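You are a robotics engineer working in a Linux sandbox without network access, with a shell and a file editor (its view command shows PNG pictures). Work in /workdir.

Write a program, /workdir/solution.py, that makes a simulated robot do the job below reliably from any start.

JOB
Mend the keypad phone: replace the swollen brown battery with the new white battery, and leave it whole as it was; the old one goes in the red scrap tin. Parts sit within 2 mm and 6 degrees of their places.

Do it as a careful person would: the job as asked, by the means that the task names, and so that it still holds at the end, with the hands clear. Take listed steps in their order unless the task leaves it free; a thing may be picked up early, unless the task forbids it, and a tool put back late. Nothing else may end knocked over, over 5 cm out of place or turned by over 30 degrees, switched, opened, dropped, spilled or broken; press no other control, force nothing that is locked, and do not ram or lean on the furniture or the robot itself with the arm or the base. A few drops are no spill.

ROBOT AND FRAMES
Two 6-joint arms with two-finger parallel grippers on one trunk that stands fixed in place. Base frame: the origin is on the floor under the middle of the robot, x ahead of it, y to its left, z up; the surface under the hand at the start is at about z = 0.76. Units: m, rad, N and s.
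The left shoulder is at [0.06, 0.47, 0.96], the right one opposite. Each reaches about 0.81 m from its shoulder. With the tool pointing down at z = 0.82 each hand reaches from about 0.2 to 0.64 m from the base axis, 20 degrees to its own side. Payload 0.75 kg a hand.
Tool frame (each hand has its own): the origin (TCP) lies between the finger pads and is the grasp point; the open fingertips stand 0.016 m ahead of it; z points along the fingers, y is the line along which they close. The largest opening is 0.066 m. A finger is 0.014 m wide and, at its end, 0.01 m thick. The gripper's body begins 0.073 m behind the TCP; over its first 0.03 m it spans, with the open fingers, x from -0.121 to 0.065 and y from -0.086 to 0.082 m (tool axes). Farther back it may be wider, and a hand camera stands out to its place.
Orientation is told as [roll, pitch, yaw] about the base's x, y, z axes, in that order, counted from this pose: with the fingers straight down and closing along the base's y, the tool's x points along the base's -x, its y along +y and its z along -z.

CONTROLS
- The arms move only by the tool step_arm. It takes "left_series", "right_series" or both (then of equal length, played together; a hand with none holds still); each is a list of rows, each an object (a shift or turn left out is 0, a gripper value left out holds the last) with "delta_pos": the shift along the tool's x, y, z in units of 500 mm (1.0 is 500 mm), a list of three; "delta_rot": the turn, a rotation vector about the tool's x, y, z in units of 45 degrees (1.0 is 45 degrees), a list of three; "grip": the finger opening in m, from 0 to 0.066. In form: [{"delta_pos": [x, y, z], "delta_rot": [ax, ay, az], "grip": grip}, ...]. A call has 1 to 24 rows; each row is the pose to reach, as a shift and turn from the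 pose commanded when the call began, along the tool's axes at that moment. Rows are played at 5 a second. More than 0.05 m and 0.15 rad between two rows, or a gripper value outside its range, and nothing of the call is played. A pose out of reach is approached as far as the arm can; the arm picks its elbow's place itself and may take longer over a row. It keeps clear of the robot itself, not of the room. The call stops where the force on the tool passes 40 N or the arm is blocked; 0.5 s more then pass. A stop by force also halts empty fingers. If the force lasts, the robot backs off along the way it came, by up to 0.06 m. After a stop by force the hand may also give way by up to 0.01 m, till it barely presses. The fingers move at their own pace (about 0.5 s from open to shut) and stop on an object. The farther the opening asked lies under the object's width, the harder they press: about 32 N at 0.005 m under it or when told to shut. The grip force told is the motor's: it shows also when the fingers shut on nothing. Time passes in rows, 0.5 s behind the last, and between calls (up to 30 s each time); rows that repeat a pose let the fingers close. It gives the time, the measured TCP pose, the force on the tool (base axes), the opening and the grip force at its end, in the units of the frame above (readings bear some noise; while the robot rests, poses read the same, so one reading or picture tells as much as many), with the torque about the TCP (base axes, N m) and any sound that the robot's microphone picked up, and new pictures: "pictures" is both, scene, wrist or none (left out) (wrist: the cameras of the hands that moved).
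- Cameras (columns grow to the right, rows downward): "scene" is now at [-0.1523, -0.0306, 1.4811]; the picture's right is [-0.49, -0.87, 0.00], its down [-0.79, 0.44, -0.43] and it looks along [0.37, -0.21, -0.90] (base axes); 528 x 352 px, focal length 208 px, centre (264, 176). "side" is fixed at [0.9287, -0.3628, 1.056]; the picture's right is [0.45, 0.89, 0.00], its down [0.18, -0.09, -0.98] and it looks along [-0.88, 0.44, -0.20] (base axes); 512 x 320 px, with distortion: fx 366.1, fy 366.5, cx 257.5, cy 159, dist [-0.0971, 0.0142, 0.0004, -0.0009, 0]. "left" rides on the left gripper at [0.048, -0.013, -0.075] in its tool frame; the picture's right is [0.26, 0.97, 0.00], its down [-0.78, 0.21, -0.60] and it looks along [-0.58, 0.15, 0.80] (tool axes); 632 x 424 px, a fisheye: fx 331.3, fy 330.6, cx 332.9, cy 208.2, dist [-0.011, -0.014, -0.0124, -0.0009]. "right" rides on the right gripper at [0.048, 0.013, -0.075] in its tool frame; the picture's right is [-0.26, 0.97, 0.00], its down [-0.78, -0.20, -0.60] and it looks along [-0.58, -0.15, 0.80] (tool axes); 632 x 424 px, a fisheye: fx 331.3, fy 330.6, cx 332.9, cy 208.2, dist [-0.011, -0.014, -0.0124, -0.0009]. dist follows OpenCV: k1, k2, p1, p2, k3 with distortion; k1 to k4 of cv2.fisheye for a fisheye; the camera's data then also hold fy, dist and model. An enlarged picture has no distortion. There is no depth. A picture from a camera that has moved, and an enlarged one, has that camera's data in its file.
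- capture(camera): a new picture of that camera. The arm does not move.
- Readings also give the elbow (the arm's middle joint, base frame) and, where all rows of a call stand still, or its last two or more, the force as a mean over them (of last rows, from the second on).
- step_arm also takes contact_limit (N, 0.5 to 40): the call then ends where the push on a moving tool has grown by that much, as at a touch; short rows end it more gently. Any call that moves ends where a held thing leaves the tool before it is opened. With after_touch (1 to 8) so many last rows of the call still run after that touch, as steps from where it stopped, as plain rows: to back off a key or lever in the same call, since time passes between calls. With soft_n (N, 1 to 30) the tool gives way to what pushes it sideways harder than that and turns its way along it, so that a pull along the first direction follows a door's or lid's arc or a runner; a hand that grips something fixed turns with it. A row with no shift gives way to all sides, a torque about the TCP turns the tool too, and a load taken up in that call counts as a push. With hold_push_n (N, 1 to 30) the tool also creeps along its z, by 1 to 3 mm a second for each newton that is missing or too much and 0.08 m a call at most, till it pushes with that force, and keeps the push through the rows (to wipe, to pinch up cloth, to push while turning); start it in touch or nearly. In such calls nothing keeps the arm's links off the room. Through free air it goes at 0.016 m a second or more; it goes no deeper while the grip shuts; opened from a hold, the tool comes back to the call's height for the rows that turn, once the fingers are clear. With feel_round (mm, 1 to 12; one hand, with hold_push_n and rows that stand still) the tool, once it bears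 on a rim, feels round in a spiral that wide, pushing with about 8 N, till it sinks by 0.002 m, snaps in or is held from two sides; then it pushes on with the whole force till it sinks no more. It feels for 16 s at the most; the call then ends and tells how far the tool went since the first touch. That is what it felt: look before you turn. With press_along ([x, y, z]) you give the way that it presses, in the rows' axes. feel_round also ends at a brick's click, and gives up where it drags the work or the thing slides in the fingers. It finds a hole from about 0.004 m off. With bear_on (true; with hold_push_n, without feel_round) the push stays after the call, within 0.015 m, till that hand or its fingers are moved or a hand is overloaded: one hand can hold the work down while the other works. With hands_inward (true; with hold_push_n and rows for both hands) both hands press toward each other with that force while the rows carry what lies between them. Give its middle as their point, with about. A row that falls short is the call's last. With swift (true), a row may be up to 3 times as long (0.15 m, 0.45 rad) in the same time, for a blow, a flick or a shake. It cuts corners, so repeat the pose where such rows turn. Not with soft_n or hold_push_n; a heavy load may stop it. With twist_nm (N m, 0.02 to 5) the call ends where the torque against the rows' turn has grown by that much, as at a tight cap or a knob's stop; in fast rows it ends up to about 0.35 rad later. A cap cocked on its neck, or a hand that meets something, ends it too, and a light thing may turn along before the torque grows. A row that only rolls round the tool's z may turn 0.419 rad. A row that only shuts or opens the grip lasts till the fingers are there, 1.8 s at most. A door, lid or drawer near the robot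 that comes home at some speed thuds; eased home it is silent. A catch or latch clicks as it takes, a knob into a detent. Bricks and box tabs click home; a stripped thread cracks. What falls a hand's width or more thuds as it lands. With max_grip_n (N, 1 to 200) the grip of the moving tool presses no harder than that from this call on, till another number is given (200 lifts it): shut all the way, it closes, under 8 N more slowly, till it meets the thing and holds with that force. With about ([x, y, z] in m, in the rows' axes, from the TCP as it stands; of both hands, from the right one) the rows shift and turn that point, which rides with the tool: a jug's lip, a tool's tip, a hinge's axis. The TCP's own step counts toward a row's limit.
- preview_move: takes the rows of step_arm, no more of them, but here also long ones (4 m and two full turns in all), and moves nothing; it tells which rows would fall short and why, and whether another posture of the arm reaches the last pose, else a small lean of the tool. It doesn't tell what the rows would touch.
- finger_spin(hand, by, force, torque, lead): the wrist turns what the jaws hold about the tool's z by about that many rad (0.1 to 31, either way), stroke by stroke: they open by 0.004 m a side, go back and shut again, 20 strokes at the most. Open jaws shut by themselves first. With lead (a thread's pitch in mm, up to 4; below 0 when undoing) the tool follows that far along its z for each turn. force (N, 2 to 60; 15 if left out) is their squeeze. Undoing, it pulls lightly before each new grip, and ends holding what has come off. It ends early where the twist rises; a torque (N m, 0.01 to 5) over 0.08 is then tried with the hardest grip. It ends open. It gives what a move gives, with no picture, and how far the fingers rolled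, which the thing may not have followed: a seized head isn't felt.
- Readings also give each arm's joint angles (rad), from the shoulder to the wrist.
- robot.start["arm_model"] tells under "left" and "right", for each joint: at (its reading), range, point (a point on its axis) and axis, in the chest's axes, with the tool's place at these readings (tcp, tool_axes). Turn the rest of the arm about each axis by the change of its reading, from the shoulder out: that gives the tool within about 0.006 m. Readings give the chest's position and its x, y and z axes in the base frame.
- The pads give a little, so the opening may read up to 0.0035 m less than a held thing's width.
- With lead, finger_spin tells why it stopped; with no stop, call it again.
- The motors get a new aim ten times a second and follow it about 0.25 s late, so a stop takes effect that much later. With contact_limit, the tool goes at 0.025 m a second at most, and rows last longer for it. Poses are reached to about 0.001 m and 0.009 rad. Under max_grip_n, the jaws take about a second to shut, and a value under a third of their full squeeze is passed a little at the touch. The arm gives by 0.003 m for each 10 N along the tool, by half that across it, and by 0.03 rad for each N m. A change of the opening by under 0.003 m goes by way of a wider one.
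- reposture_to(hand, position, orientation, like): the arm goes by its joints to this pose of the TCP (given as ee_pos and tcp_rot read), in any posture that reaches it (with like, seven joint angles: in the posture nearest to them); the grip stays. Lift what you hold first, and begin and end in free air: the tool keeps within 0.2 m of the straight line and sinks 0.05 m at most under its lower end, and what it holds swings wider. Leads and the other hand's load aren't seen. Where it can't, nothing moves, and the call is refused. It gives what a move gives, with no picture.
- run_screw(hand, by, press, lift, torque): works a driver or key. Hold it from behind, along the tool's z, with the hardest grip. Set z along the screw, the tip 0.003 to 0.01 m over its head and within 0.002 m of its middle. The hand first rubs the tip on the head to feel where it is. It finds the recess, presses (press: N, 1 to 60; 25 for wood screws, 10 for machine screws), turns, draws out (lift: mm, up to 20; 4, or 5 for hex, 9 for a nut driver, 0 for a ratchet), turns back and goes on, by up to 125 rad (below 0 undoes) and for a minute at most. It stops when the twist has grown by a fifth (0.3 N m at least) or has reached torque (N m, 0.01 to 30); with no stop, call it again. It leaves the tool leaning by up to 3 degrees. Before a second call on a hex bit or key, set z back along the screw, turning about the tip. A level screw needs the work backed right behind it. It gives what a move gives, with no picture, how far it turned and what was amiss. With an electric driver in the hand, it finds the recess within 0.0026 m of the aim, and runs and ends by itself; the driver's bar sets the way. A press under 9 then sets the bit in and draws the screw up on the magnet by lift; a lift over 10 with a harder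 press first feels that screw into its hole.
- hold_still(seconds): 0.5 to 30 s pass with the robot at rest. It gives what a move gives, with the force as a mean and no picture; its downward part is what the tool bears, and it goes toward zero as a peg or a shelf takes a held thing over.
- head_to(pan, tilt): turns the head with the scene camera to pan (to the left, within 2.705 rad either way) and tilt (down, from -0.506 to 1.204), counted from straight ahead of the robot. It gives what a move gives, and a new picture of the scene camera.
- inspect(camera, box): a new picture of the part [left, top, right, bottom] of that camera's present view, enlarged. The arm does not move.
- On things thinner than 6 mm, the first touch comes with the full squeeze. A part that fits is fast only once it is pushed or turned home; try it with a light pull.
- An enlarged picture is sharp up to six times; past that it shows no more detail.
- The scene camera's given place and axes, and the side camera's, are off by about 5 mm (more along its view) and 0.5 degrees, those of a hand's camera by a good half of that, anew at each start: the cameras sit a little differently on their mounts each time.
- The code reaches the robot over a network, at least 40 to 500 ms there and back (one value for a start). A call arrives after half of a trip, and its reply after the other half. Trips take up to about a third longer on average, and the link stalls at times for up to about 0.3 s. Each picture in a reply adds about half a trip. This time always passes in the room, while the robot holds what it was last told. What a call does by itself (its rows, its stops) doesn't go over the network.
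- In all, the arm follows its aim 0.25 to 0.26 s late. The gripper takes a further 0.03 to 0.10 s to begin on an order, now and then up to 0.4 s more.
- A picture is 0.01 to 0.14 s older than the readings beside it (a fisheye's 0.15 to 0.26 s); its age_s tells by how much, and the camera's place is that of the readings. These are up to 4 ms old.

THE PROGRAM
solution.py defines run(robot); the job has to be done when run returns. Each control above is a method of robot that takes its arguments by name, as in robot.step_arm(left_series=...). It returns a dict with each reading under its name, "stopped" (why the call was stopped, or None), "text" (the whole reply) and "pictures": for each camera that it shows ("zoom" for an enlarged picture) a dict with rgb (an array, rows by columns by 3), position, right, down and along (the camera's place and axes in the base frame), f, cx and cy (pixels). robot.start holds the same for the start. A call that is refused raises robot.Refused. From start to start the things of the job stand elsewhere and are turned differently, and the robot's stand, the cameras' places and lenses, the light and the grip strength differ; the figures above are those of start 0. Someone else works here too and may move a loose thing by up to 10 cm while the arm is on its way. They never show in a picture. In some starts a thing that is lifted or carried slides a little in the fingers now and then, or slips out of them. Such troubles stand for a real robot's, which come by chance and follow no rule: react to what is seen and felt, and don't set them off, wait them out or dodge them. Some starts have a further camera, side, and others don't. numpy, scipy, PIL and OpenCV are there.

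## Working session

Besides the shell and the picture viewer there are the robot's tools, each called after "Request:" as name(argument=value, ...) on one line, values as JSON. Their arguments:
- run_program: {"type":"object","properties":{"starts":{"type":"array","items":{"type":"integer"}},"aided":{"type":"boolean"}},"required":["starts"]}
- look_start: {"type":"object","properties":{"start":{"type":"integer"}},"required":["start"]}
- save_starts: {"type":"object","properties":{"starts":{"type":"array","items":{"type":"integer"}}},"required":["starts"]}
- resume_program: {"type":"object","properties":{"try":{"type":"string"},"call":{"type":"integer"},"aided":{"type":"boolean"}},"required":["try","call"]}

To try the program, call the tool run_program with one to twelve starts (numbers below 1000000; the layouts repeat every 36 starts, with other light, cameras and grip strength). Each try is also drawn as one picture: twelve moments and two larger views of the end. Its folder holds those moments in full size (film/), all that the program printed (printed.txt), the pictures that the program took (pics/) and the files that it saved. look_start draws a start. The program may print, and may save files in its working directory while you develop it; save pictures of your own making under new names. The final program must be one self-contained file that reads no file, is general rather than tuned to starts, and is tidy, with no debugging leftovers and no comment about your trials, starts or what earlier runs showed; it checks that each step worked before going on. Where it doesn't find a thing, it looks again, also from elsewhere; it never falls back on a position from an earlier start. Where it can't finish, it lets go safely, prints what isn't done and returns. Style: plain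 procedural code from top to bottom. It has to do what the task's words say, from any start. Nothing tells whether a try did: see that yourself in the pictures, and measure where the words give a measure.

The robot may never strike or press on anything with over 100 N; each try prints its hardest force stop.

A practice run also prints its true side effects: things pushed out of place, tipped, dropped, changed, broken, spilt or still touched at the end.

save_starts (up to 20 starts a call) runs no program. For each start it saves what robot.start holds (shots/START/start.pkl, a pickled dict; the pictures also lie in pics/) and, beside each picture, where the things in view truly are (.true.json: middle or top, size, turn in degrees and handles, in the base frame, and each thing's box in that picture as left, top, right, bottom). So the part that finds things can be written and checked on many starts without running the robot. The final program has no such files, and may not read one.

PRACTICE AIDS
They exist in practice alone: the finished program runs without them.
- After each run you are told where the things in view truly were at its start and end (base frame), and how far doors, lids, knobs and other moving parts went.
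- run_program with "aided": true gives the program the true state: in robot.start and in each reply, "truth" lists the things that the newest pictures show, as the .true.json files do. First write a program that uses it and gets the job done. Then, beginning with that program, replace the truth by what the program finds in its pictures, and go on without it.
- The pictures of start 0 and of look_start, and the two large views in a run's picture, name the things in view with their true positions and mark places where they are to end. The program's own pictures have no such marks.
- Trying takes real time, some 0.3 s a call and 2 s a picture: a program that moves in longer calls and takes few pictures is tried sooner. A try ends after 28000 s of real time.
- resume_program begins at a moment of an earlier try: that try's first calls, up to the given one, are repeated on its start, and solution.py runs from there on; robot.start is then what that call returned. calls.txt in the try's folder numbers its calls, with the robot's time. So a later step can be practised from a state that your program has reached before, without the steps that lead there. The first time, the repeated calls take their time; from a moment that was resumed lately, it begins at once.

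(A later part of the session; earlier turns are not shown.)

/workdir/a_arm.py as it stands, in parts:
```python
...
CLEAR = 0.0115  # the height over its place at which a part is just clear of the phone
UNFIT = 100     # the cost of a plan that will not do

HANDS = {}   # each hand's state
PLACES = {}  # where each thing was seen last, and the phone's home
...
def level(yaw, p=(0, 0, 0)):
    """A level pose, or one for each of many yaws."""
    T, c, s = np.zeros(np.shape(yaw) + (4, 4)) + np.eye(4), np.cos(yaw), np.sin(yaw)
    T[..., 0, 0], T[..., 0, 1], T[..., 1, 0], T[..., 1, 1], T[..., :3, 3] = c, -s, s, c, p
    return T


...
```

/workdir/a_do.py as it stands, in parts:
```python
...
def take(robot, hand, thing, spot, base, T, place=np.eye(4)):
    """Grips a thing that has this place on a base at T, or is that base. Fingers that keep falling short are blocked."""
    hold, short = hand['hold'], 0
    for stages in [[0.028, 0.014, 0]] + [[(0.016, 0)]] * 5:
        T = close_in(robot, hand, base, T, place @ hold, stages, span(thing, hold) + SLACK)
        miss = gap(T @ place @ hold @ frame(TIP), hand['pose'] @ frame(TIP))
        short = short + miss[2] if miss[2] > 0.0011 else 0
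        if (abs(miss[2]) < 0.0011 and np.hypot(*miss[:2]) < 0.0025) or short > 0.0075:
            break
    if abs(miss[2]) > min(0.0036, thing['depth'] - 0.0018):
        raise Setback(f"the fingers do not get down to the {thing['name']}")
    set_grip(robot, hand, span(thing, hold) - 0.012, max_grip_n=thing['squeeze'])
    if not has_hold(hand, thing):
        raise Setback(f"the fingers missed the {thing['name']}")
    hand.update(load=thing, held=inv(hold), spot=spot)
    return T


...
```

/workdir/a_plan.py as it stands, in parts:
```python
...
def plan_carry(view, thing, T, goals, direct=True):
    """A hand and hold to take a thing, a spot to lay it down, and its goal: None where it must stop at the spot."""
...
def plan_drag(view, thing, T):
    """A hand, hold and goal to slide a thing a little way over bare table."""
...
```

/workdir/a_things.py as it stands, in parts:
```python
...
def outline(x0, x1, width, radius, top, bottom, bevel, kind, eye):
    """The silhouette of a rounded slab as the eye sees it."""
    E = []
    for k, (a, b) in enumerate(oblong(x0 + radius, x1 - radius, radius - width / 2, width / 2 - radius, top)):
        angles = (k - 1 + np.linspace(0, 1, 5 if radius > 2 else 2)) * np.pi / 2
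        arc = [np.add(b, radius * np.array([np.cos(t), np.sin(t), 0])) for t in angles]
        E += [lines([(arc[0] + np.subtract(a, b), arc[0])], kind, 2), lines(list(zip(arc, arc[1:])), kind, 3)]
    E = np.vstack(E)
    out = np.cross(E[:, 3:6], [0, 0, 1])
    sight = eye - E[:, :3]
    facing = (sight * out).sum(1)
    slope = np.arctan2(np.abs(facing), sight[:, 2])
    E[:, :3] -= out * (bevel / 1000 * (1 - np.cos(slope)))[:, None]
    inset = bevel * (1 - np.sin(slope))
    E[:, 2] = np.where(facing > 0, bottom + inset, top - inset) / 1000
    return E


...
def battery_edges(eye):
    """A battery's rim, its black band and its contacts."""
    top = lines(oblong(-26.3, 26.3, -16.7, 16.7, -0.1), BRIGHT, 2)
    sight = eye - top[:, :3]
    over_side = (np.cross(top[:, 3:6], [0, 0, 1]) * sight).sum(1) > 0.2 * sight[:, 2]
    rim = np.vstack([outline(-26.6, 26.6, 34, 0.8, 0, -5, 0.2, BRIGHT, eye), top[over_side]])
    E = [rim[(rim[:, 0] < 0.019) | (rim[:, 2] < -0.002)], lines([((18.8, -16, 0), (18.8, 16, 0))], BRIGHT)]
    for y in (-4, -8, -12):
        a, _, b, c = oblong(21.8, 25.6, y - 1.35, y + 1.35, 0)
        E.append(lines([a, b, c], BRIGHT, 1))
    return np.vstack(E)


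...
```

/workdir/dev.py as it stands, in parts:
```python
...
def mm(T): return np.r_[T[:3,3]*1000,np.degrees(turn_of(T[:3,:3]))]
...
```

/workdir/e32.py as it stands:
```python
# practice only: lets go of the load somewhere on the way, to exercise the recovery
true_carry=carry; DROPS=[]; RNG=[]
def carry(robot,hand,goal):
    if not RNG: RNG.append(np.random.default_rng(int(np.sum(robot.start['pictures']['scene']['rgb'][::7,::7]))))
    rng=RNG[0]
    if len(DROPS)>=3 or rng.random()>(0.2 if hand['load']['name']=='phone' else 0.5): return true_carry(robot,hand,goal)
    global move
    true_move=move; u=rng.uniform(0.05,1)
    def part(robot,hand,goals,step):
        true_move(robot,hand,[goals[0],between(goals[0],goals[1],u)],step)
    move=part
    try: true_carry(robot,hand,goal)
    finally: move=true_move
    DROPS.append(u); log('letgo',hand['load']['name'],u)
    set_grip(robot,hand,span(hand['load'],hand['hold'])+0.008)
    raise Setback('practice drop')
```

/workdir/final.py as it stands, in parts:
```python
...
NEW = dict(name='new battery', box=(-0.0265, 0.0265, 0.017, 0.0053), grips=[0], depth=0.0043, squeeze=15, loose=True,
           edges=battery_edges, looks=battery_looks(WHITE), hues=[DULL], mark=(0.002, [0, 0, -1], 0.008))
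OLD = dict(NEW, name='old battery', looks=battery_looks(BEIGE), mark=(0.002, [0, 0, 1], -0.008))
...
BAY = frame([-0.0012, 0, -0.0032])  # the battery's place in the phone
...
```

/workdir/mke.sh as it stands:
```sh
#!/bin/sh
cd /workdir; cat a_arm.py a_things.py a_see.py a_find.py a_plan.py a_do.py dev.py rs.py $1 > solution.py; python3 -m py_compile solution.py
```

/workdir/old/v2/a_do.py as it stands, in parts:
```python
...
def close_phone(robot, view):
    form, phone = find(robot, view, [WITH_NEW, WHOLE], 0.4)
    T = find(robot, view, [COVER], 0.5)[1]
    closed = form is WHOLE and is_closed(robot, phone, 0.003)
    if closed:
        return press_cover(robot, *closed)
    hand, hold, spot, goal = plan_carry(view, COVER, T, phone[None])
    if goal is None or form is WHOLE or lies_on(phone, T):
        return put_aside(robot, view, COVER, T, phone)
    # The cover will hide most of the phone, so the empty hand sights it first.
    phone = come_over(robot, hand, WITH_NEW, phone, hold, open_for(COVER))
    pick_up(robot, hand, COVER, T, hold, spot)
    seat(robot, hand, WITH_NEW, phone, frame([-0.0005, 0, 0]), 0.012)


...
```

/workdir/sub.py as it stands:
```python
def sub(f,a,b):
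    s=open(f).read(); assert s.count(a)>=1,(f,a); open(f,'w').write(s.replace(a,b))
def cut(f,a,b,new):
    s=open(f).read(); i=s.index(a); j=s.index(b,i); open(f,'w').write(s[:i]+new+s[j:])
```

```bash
# A step is called with a fresh view of the bench. It does the next piece of work, or tells that none is left.

def pull_cover(robot, view, T, worker, hold, holder, lean):
    """One hand holds the phone down by its head while the other pulls the cover off."""
    spot = plan_stop(view, COVER, T, [(0, worker, hold)], T[None])[3]
    log('   worker', worker['name'], hd(hold), 'holder', mm(lean @ frame(R=DOWN))[3:], 'spot', spot is not None and mm(spot)[[0, 1, 5]])  #D
    pinned = come_over(robot, holder, WHOLE, T, lean)
    pinned = close_in(robot, holder, WHOLE, pinned, lean, [0.028, 0.013], grip=0)
    move(robot, worker, raised(T @ hold, HOVER) @ frame([0, 0, -0.06]), 0.035)
    found = come_over(robot, worker, WHOLE, T, hold, grip=span(COVER, hold) + SLACK)
    found = take(robot, worker, COVER, spot, WHOLE, found)
    PLACES.setdefault('home', T)
    pinned = look(robot, holder, WHOLE, pinned)
    move(robot, holder, pinned @ lean, 0.003)
    press(robot, holder, pinned @ lean, 20, rows=6)
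    move(robot, worker, found @ frame([0, 0, 0.012]) @ hold, 0.0015)
    move(robot, worker, found @ frame([-0.012, 0, 0.022]) @ hold, 0.004)
    press(robot, holder, pinned @ lean, 0)
    park(robot, holder)
    check_load(robot, worker)
    lay_down(robot, worker)


def unlatch(robot, view, phone):
    """Pulls the cover off or, if that is much easier elsewhere, first moves the phone there."""
    cost, *plan = plan_opening(phone[None], 0)
    shifted, *shift = plan_shift(view, phone) if cost > 0.9 else (UNFIT,)
    log('   plan opening', cost, 'shift', shifted, *[mm(s)[[0, 1, 5]] for s in shift[2:]])  #D
    if shifted + 0.3 < cost:
        hand, hold, spot = shift
        pick_up(robot, hand, WHOLE, phone, hold, spot)
        PLACES.setdefault('home', phone)
        lay_down(robot, hand)
    elif plan:
        pull_cover(robot, view, *plan)
    else:
        raise Setback('the phone is out of reach')


def open_phone(robot, view):
    form, phone = find(robot, view, [WHOLE, WITH_OLD], 0.55)
    if form is WITH_OLD or 'cover' in PLACES or any(hand['failed'] for hand in HANDS.values()):
        PLACES.setdefault('cover', phone)
        cover = find_part(robot, view, COVER)
        if form is WITH_OLD and not lies_on(phone, COVER, cover):
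            return True
        if form is WITH_OLD or not is_closed(robot, *sight(robot, COVER, phone), 0.002):
            put_aside(robot, view, COVER, cover, phone)
            return False
        clear_hands(robot)
    unlatch(robot, view, phone)
    return False


def take_to_tin(robot, view, battery, T):
    """Takes the old battery to the tin or, if it cannot go there at once, to a spot from which it can."""
    tin = PLACES['tin']
    goals = np.array([tin @ level(yaw, [x, 0, -0.0185]) for x in (-0.012, 0, 0.012) for yaw in np.arange(16) * np.pi / 8])
    hand, hold, spot, goal = plan_carry(view, battery, T, goals)
    if battery['name'] in PLACES:
        pick_up(robot, hand, battery, T, hold, spot)
    else:
        # Not yet touched, it is in its bay, and the phone's edges tell its place best.
        phone = come_over(robot, hand, WITH_OLD, T @ inv(BAY), hold, BAY)
        take(robot, hand, battery, spot, WITH_OLD, phone, BAY)
        lift(robot, hand)
    if goal is None:
        lay_down(robot, hand)
    else:
        carry(robot, hand, hand['offset'] @ goal)
        found = look(robot, hand, TIN, hand['offset'] @ tin, rough=True)
        close_in(robot, hand, TIN, found, inv(tin) @ goal, [0.025])
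        lower(robot, hand)


def scrap_loose_battery(robot, view):
    T = find_part(robot, view, OLD)
    if np.all(np.abs((inv(PLACES['tin']) @ T)[:2, 3]) < [0.048, 0.033]):
        return True
    take_to_tin(robot, view, OLD, T)
    return False


def scrap_old_battery(robot, view):
    form, phone = find(robot, view, [WITH_OLD, EMPTY], 0.65)
    if form is EMPTY:
        return scrap_loose_battery(robot, view)
    take_to_tin(robot, view, *find_in_bay(OLD, phone))
    return False


def fit_new_battery(robot, view):
    form, phone = find(robot, view, [EMPTY, WITH_NEW], 0.72)
    battery, in_bay = find_in_bay(NEW, phone)
    if form is WITH_NEW:
        hand, found = sight(robot, dict(WITH_NEW, edges=open_edges), phone)
        if sits(robot, hand, found, open_edges, face_edges, BAY, 0.0016):
            return True
        clear_hands(robot)
    T = find_part(robot, view, NEW)
    if form is WITH_NEW and near(T, in_bay, 0.02):
        put_aside(robot, view, battery, in_bay, phone @ BAY)
    else:
        install(robot, view, NEW, T, EMPTY, phone, BAY)
    return False


def press_cover(robot, hand, phone):
    """Presses the cover home. Tells whether it is flush, and has snapped in or had the hardest press."""
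    for force in (10, 17, 24):
        phone, tips = touch(robot, hand, WHOLE, phone)
        press(robot, hand, phone @ tips, force)
        log('   press', force, tip_in(hand, phone), LOG[-1][2][hand['name'] + '_contact_force'])  #D
        move(robot, hand, raised(phone @ tips, 0.025), 0.005)
        sounds = ' '.join(HEARD)
        if is_closed(robot, hand, phone, 0.0015) and (sounds.rfind('snap') > sounds.rfind('pop') or force > 20):
            return True
    return False


def put_phone_back(robot, view, phone):
    home = PLACES.get('home', phone)
    if near(phone, home, 0.025, 0.25):
        return True
    clear_hands(robot)
    hand, hold, spot, goal = plan_carry(view, WHOLE, phone, home[None])
    pick_up(robot, hand, WHOLE, phone, hold, spot if goal is None else goal)
    lay_down(robot, hand)
    return False


def close_phone(robot, view):
    form, phone = find(robot, view, [WITH_NEW, WHOLE], 0.55)
    cover = find_part(robot, view, COVER)
    if form is WITH_NEW:
        install(robot, view, COVER, cover, WITH_NEW, phone, frame([-0.0009, 0, 0]))  # just short of the head
        return False
    hand, found = sight(robot, COVER, phone)
    if is_closed(robot, hand, found, 0.003):
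        return press_cover(robot, hand, found) and put_phone_back(robot, view, phone)
    clear_hands(robot)
    put_aside(robot, view, COVER, find_part(robot, view, COVER), phone)
    return False


STEPS = [(open_phone, 'taking the cover off'),
         (scrap_old_battery, 'putting the old battery in the tin'),
         (fit_new_battery, 'fitting the new battery'),
         (close_phone, 'leaving the phone closed and in its place'),
         (scrap_loose_battery, 'making sure that the old battery is still in the tin')]


def carry_out(robot, step):
    """Works at a step till it is seen to be done, and tells whether it is."""
    for hand in HANDS.values():
        hand['failed'] = []
    MISSED.clear()
    for _ in range(16):
        log(step.__name__, 'call', len(LOG) - 1)  #D
        try:
            clear_hands(robot)
            view = survey(robot)
            if len(MISSED) > 1:
                drag(robot, view, MISSED.pop())
            elif step(robot, view):
                return True
        except (Setback, robot.Refused) as setback:
            log('SETBACK', setback)  #D
            print(f'Setback: {setback}')
            for hand in HANDS.values():
                hand['bias'] = np.zeros(6)
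                if not hand['parked']:
                    hand['failed'].append(hand['hold'])
    return False


def run(robot):
    set_up(robot)
    left = list(STEPS)
    while left and carry_out(robot, left[0][0]):
        left.pop(0)
    for _ in range(4):
        try:
            clear_hands(robot)
            break
        except (Setback, robot.Refused) as setback:
            print(f'Setback: {setback}')
    print('Not done: ' + ', '.join(words for _, words in left) if left else 'The phone is mended.')
E
python3 - <<'E'
from sub import *
cut('dev.py',"def seen(pic,thing","def dump",'''def seen(pic,edges,guess,T,share):
    if OUT is None: return
    name={'cover_edges':'COVER','battery_edges':'BATT','tin_edges':'TIN','empty_edges':'EMPTY','loaded_edges':'LOADED','whole_edges':'WHOLE'}.get(edges.__name__,edges.__name__)
    n=len(SEEN); SEEN.append(dict(pic=pack(pic),free=np.packbits(pic['free']>0.5),name=name,guess=guess,T=T,share=share,call=len(LOG)-1))
    log('   seen',n,'call',len(LOG)-1,name,float(share),'d',mm(inv(guess)@T))
    cv2.imwrite('seen%03d.jpg'%n,draw(pic,edges,T)[...,::-1],[1,88])
''')
E
cat > mkf.sh <<'E'
#!/bin/sh
# final build: no logging
cd /workdir; cat a_arm.py a_things.py a_see.py a_find.py a_plan.py a_do.py | grep -v '#D$' > final.py; python3 -m py_compile final.py
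E
chmod +x mkf.sh; ./mkf.sh; wc final.py; awk 'length>120 {print FILENAME": "FNR": "length}' final.py; python3 -m pyflakes final.py 2>&1 | head; cat o1.py v4.py | head -70
```

```text
 1421  9100 65319 final.py
final.py: 1072: 121
final.py: 1294: 122
python3.13: No module named pyflakes
exec(open('p1.py').read().split("if __name__")[0])
import glob
load(0)
def records(f,names=None):
    for i,s in enumerate(pickle.load(open(f'runs/{f}/seen.pkl','rb'))):
        if names and s['name'] not in names: continue
        p=unpack(s['pic']); p=coloured(p); h,w=p['rgb'].shape[:2]
        p['free']=np.unpackbits(s['free'])[:h*w].reshape(h,w).astype(np.float32)
        yield i,p,s
def scene(f,call):
    L=pickle.load(open(f'runs/{f}/log.pkl','rb'))
    for i in range(call,len(L)):
        if L[i][1].get('camera')=='scene':
            v=coloured(unpack(L[i][2]['pictures']['zoom'])); return dict(v,place=camera_pose(v),free=unhidden(v,[]))
exec(open('o1.py').read())
OUT=sys.stdout
V=pickle.load(open('allviews.pkl','rb'))
def view_of(v):
    p=coloured(unpack(v['pic'])); return dict(p,place=camera_pose(p),free=unhidden(p,[]))
for v in V:
    if v['call']>8: continue
    PLACES.clear(); view=view_of(v); print('==',v['run']); t0=time.time()
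    find(None,view,[TIN],0.4)
    form,phone=find(None,view,[WHOLE,WITH_OLD],0.55)
    N=find_part(None,view,NEW)
    print('t',time.time()-t0)
    c,*plan=plan_opening(phone[None],0); print('open',c)
    sh=plan_shift(view,phone); print('shift',sh[0],sh[1]['name'],hd(sh[2]),mm(sh[3])[[0,1,5]],mm(phone)[[0,1,5]],time.time()-t0)
    P=sh[3] if sh[0]+0.3<c else phone
    c,P,worker,hold,holder,lean=plan_opening(P[None],0)
    print('cover spot',mm(plan_stop(view,COVER,P,[(0,worker,hold)],P[None])[3]),time.time()-t0)
    tin=PLACES['tin']
    goals = np.array([tin @ level([x, 0, -0.0185], yaw) for x in (-0.012, 0, 0.012) for yaw in np.arange(16) * np.pi / 8])
    plan_carry(view,OLD,P@BAY,goals,False)
    plan_carry(view,NEW,N,(P@BAY)[None])
    plan_carry(view,WITH_NEW,P,phone[None],False)
    print(time.time()-t0)
```

```bash
cd /workdir && python3 - <<'E'
from sub import *
sub('a_do.py','''    """Grips a thing that has this place on a base at T, or is that base. Fingers that keep falling short are blocked."""''','''    """Grips a thing that has this place on a base at T, or is that base. Gives up where the fingers are blocked."""''')
sub('a_do.py','''    goals = np.array([tin @ level(yaw, [x, 0, -0.0185]) for x in (-0.012, 0, 0.012) for yaw in np.arange(16) * np.pi / 8])
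''','''    goals = np.vstack([tin @ level(YAWS, [x, 0, -0.0185]) for x in (-0.012, 0, 0.012)])
''')
sub('a_plan.py',"np.arange(16) * np.pi / 8","YAWS")
sub('a_arm.py',"UNFIT = 100     # the cost of a plan that will not do\n","UNFIT = 100     # the cost of a plan that will not do\nYAWS = np.arange(16) * np.pi / 8\n")
sub('v4.py',"np.array([tin @ level([x, 0, -0.0185], yaw) for x in (-0.012, 0, 0.012) for yaw in np.arange(16) * np.pi / 8])","np.vstack([tin @ level(YAWS, [x, 0, -0.0185]) for x in (-0.012, 0, 0.012)])")
sub('v4.py',"plan_carry(view,OLD,P@BAY,goals,False)","plan_carry(view,dict(OLD,loose=False),P@BAY,goals); print(mm(N),mm(plan_drag(view,NEW,N)[2]))")
sub('v4.py',"phone[None],False)","phone[None])")
sub('v4.py',"    print('cover spot'","    PLACES['home']=phone\n    print('cover spot'")
E
./mkf.sh; cat > unused.py <<'E'
import ast,re,sys
s=open('final.py').read(); t=ast.parse(s)
names=[n.id for n in ast.walk(t) if isinstance(n,ast.Name) and isinstance(n.ctx,ast.Load)]
top=set()
for n in t.body:
    if isinstance(n,(ast.FunctionDef,ast.ClassDef)): top.add(n.name)
    if isinstance(n,ast.Assign): top|={m.id for x in n.targets for m in ast.walk(x) if isinstance(m,ast.Name)}
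print('unused top',[n for n in top if n not in names])
import builtins
for f in t.body:
    if isinstance(f,ast.FunctionDef):
        st={n.id for n in ast.walk(f) if isinstance(n,ast.Name) and isinstance(n.ctx,ast.Store)}|{a.arg for n in ast.walk(f) if isinstance(n,ast.arguments) for a in n.args+[x for x in (n.kwarg,n.vararg) if x]}|{n.name for n in ast.walk(f) if isinstance(n,(ast.FunctionDef,ast.ExceptHandler)) and n is not f}
        ld={n.id for n in ast.walk(f) if isinstance(n,ast.Name) and isinstance(n.ctx,ast.Load)}
        a=st-ld-{'_'}; b=ld-st-top-set(dir(builtins))-{'np','cv2'}; c=st&top
        if a or b or c: print(f.name,'unused',a,'undefined',b,'shadows',c)
E
python3 unused.py; awk 'length>120 {print FILENAME": "FNR": "length}' final.py; head -12 p1.py; export OMP_NUM_THREADS=1; ./mk.sh; timeout 500 python3 v4.py 2>&1 | grep -v spy | head -120 | cut -c1-150
```

```text
unused top ['run']
outline unused set() undefined set() shadows {'sight'}
battery_edges unused set() undefined set() shadows {'sight'}
find_camera unused {'eye'} undefined set() shadows set()
NOOUT=1
exec(''.join(open(f).read() for f in('a_arm.py','a_things.py','a_see.py','a_find.py','a_plan.py','dev.py')))
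import json,time,sys
class Rb: pass
START=pickle.load(open('runs/021_start0/log.pkl','rb'))[0][2]
def load(s):
    rb=Rb(); rb.start=START; set_up(rb)
    rb.truth={}
    for c in('scene','left','right'):
        rb.truth.update({t['name']:t for t in json.load(open(f'shots/{s}/pics/000_{c}.true.json'))['things']})
    PLACES['tin']=true_frame(rb,'red scrap tin',0.788)
    return rb,true_frame(rb,'teal battery cover',0.776),true_frame(rb,'new white battery',0.7653)
== 024_start18
t 10.221954584121704
open 100
shift 0.5362447651029153 right n-0.30 [320.  -0.  93.] [318.92  -9.04   3.  ] 14.832210302352905
cover spot [305.   90.  768.5   0.    0.   93. ] 16.50575280189514
   plan old battery stop 2.88 left n-0.00 [275.  75.  48.] direct 2.51 right n-0.00
[423.55 175.6  765.3    0.     0.   -69.  ] [442.69 221.8  765.3    0.     0.   -69.  ]
   plan new battery stop 0.256 left n-0.00 [335. 165. -24.] direct 0.17 left n-0.00
   plan phone stop 0.26 left n-0.00 [290.  75.  93.] direct 0.10 left n-0.15
22.291432857513428
== 031_start0
t 11.960407733917236
open 0.568127493494758
shift 0.6218431949035726 right n-0.15 [410. -30. -75.] [421.8  -39.65 -30.  ] 16.607175588607788
cover spot [440.   60.  768.5   0.    0.   -7.5] 17.872036933898926
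   plan old battery stop 2.13 right n-0.15 [ 500.  -165.    -7.5] direct 1.81 right n-0.15
[ 309.5  -63.7  765.3    0.     0.  -156. ] [ 263.3   -82.83  765.3     0.      0.   -156.  ]
   plan new battery stop 0.79 right n-0.00 [ 500. -165.   69.] direct 0.33 right F+0.15
   plan phone stop 0.614 right n-0.30 [410.  -75.   -7.5] direct 0.39 right n-0.30
24.125110864639282
== 031_start1
t 11.975169897079468
open 100
shift 0.5284343631987167 left n-0.15 [ 395.   90. -105.] [415.61 108.46 -15.  ] 15.32811951637268
cover spot [ 335.    30.   768.5    0.     0.  -127.5] 16.05141520500183
   plan old battery stop 2.727 left n-0.00 [335.   15.  -82.5] direct 3.10 right n+0.45
[ 311.98 -139.96  765.3     0.      0.    159.  ] [331.12 -93.77 765.3    0.     0.   159.  ]
   plan new battery stop 0.256 right n-0.00 [305.  -45.  136.5] direct 0.69 right F-0.45
   plan phone stop 0.097 left n-0.00 [ 365.   75. -105.] direct 0.02 left n-0.15
20.435750722885132
== 031_start5
t 10.647210359573364
open 2.7304978917269347
shift 0.5240136712034485 right n-0.30 [365.  -60.  -28.5] [419.28 -61.07  -6.  ] 13.812377214431763
cover spot [ 350.  -135.   768.5    0.     0.   -51. ] 14.635960578918457
   plan old battery stop 1.821 right n-0.00 [ 350.  -135.   -28.5] direct 1.67 right n-0.00
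[489.36 145.31 765.3    0.     0.   -45.  ] [443.17 126.18 765.3    0.     0.   -45.  ]
   plan new battery stop 0.49 left n-0.00 [350.  30. -90.] direct 0.21 left n-0.30
   plan phone stop 2.671 right n-0.00 [350.  -75.  -73.5] direct 2.60 right n-0.30
18.89124059677124
== 033_start12
t 10.393057107925415
open 100
shift 1.1336638312516696 right n-0.30 [410. -15.  69.] [ 460.28 -192.51   24.  ] 13.262089729309082
cover spot [440.   -0.  768.5   0.    0.   69. ] 13.99398922920227
   plan old battery stop 0.131 right n-0.15 [410. -30.  69.] direct 0.05 right n-0.15
[ 443.31 -103.69  765.3     0.      0.     54.  ] [424.18 -57.5  765.3    0.     0.    54.  ]
   plan new battery stop 0.248 right n-0.15 [410. -30.  54.] direct 0.05 right n-0.15
   plan phone stop 0.379 right n-0.45 [410.  -30.   46.5] direct 0.23 right n-0.30
18.629846334457397
== 033_start13
t 12.146031141281128
open 100
shift 1.112325421157778 left n-0.45 [350.  -0. -93.] [496.79  70.3   -3.  ] 16.329200506210327
cover spot [350.  -15.  768.5   0.    0.  -93. ] 17.436464071273804
   plan old battery stop 0.146 right n+0.15 [335.  -30.  -70.5] direct 0.13 right n+0.15
[362.22  86.77 765.3    0.     0.   -24.  ] [362.22  36.77 765.3    0.     0.   -24.  ]
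   plan new battery stop 0.191 left n-0.00 [335.   15.   -1.5] direct 0.02 left n-0.15
   plan phone stop 0.731 right n-0.00 [335.  -0. -93.] direct 0.45 left n-0.45
23.787793159484863
== 033_start2
t 10.564958572387695
open 100
shift 0.46148191360020974 right n-0.30 [380. -45. -36.] [390.26 -35.89   9.  ] 14.867950916290283
cover spot [290.  -60.  768.5   0.    0.  -58.5] 16.016448497772217
   plan old battery stop 2.709 right n-0.00 [290. -60. -36.] direct 2.50 right n-0.00
[424.84 168.88 765.3    0.     0.   141.  ] [474.84 168.88 765.3    0.     0.   141.  ]
   plan new battery stop 0.715 left F-0.00 [275.  -15.  118.5] direct 0.46 left F+0.30
   plan phone stop 2.703 right n-0.00 [335. -45. -36.] direct 2.60 right n-0.30
23.020617723464966
== 033_start3
t 10.86398720741272
open 0.9563082180278009
shift 1.2835018040800459 right n-0.45 [395.   15.   31.5] [456.33 -52.33 -36.  ] 14.918630599975586
cover spot [440.   45.  768.5   0.    0.    9. ] 15.825348615646362
   plan old battery stop 2.464 right n-0.15 [ 500. -210.  -36.] direct 2.12 right n-0.15
[530.42 113.   765.3    0.     0.    39.  ] [530.42 163.   765.3    0.     0.    39.  ]
   plan new battery stop 1.655 left n+0.30 [440.   60.   16.5] direct 1.32 left n-0.45
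   plan phone stop 1.798 right n-0.30 [ 515. -210.  -36.] direct 1.28 right n-0.30
21.521822929382324
== 033_start4
t 11.137193441390991
open 52.394846005789354
shift 0.6286570389363472 right n-0.30 [365. -15.  90.] [399.79 -32.     0.  ] 15.492681980133057
cover spot [305.   45.  768.5   0.    0.   90. ] 16.604151010513306
   plan old battery stop 2.703 right n-0.15 [290.  -15.   67.5] direct 2.52 right n-0.15
[374.74 136.32 765.3    0.     0.    75.  ] [328.55 155.46 765.3    0.     0.    75.  ]
   plan new battery stop 0.23 left n-0.00 [305. 165.  75.] direct 0.07 left n+0.15
   plan phone stop 0.174 left n-0.00 [350. -15.  90.] direct 0.14 right n-0.30
22.975879192352295
== 033_start6
t 9.331376314163208
open 100
shift 0.7189082801367683 right n-0.00 [395. -45. -42.] [336.34 -89.07   3.  ] 13.107907772064209
cover spot [365.  -15.  768.5   0.    0.    3. ] 14.480268001556396
   plan old battery stop 2.812 right n-0.00 [ 485. -135.  -42.] direct 2.52 right n-0.00
[373.43  55.99 765.3    0.     0.    -9.  ] [423.43  55.99 765.3    0.     0.    -9.  ]
   plan new battery stop 0.304 left n-0.00 [275. -15.  -9.] direct 0.17 left n-0.30
   plan phone stop 2.253 right n+0.15 [455. -30. -87.] direct 2.04 right n-0.00
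20.477118492126465
```

```bash
cd /workdir && sed -i 's/\bsight = eye/ray = eye/; s/(sight \* out)/(ray * out)/; s/sight\[:, 2\]/ray[:, 2]/; s/\* sight)/* ray)/' a_things.py && grep -n "sight\|ray\b" a_things.py | grep -v array; ./mkf.sh; python3 unused.py; ./mke.sh e32.py
```

```text
39:    ray = eye - E[:, :3]
40:    facing = (ray * out).sum(1)
41:    slope = np.arctan2(np.abs(facing), ray[:, 2])
59:    ray = eye - top[:, :3]
60:    over_side = (np.cross(top[:, 3:6], [0, 0, 1]) * ray).sum(1) > 0.2 * ray[:, 2]
unused top ['run']
find_camera unused {'eye'} undefined set() shadows set()
```

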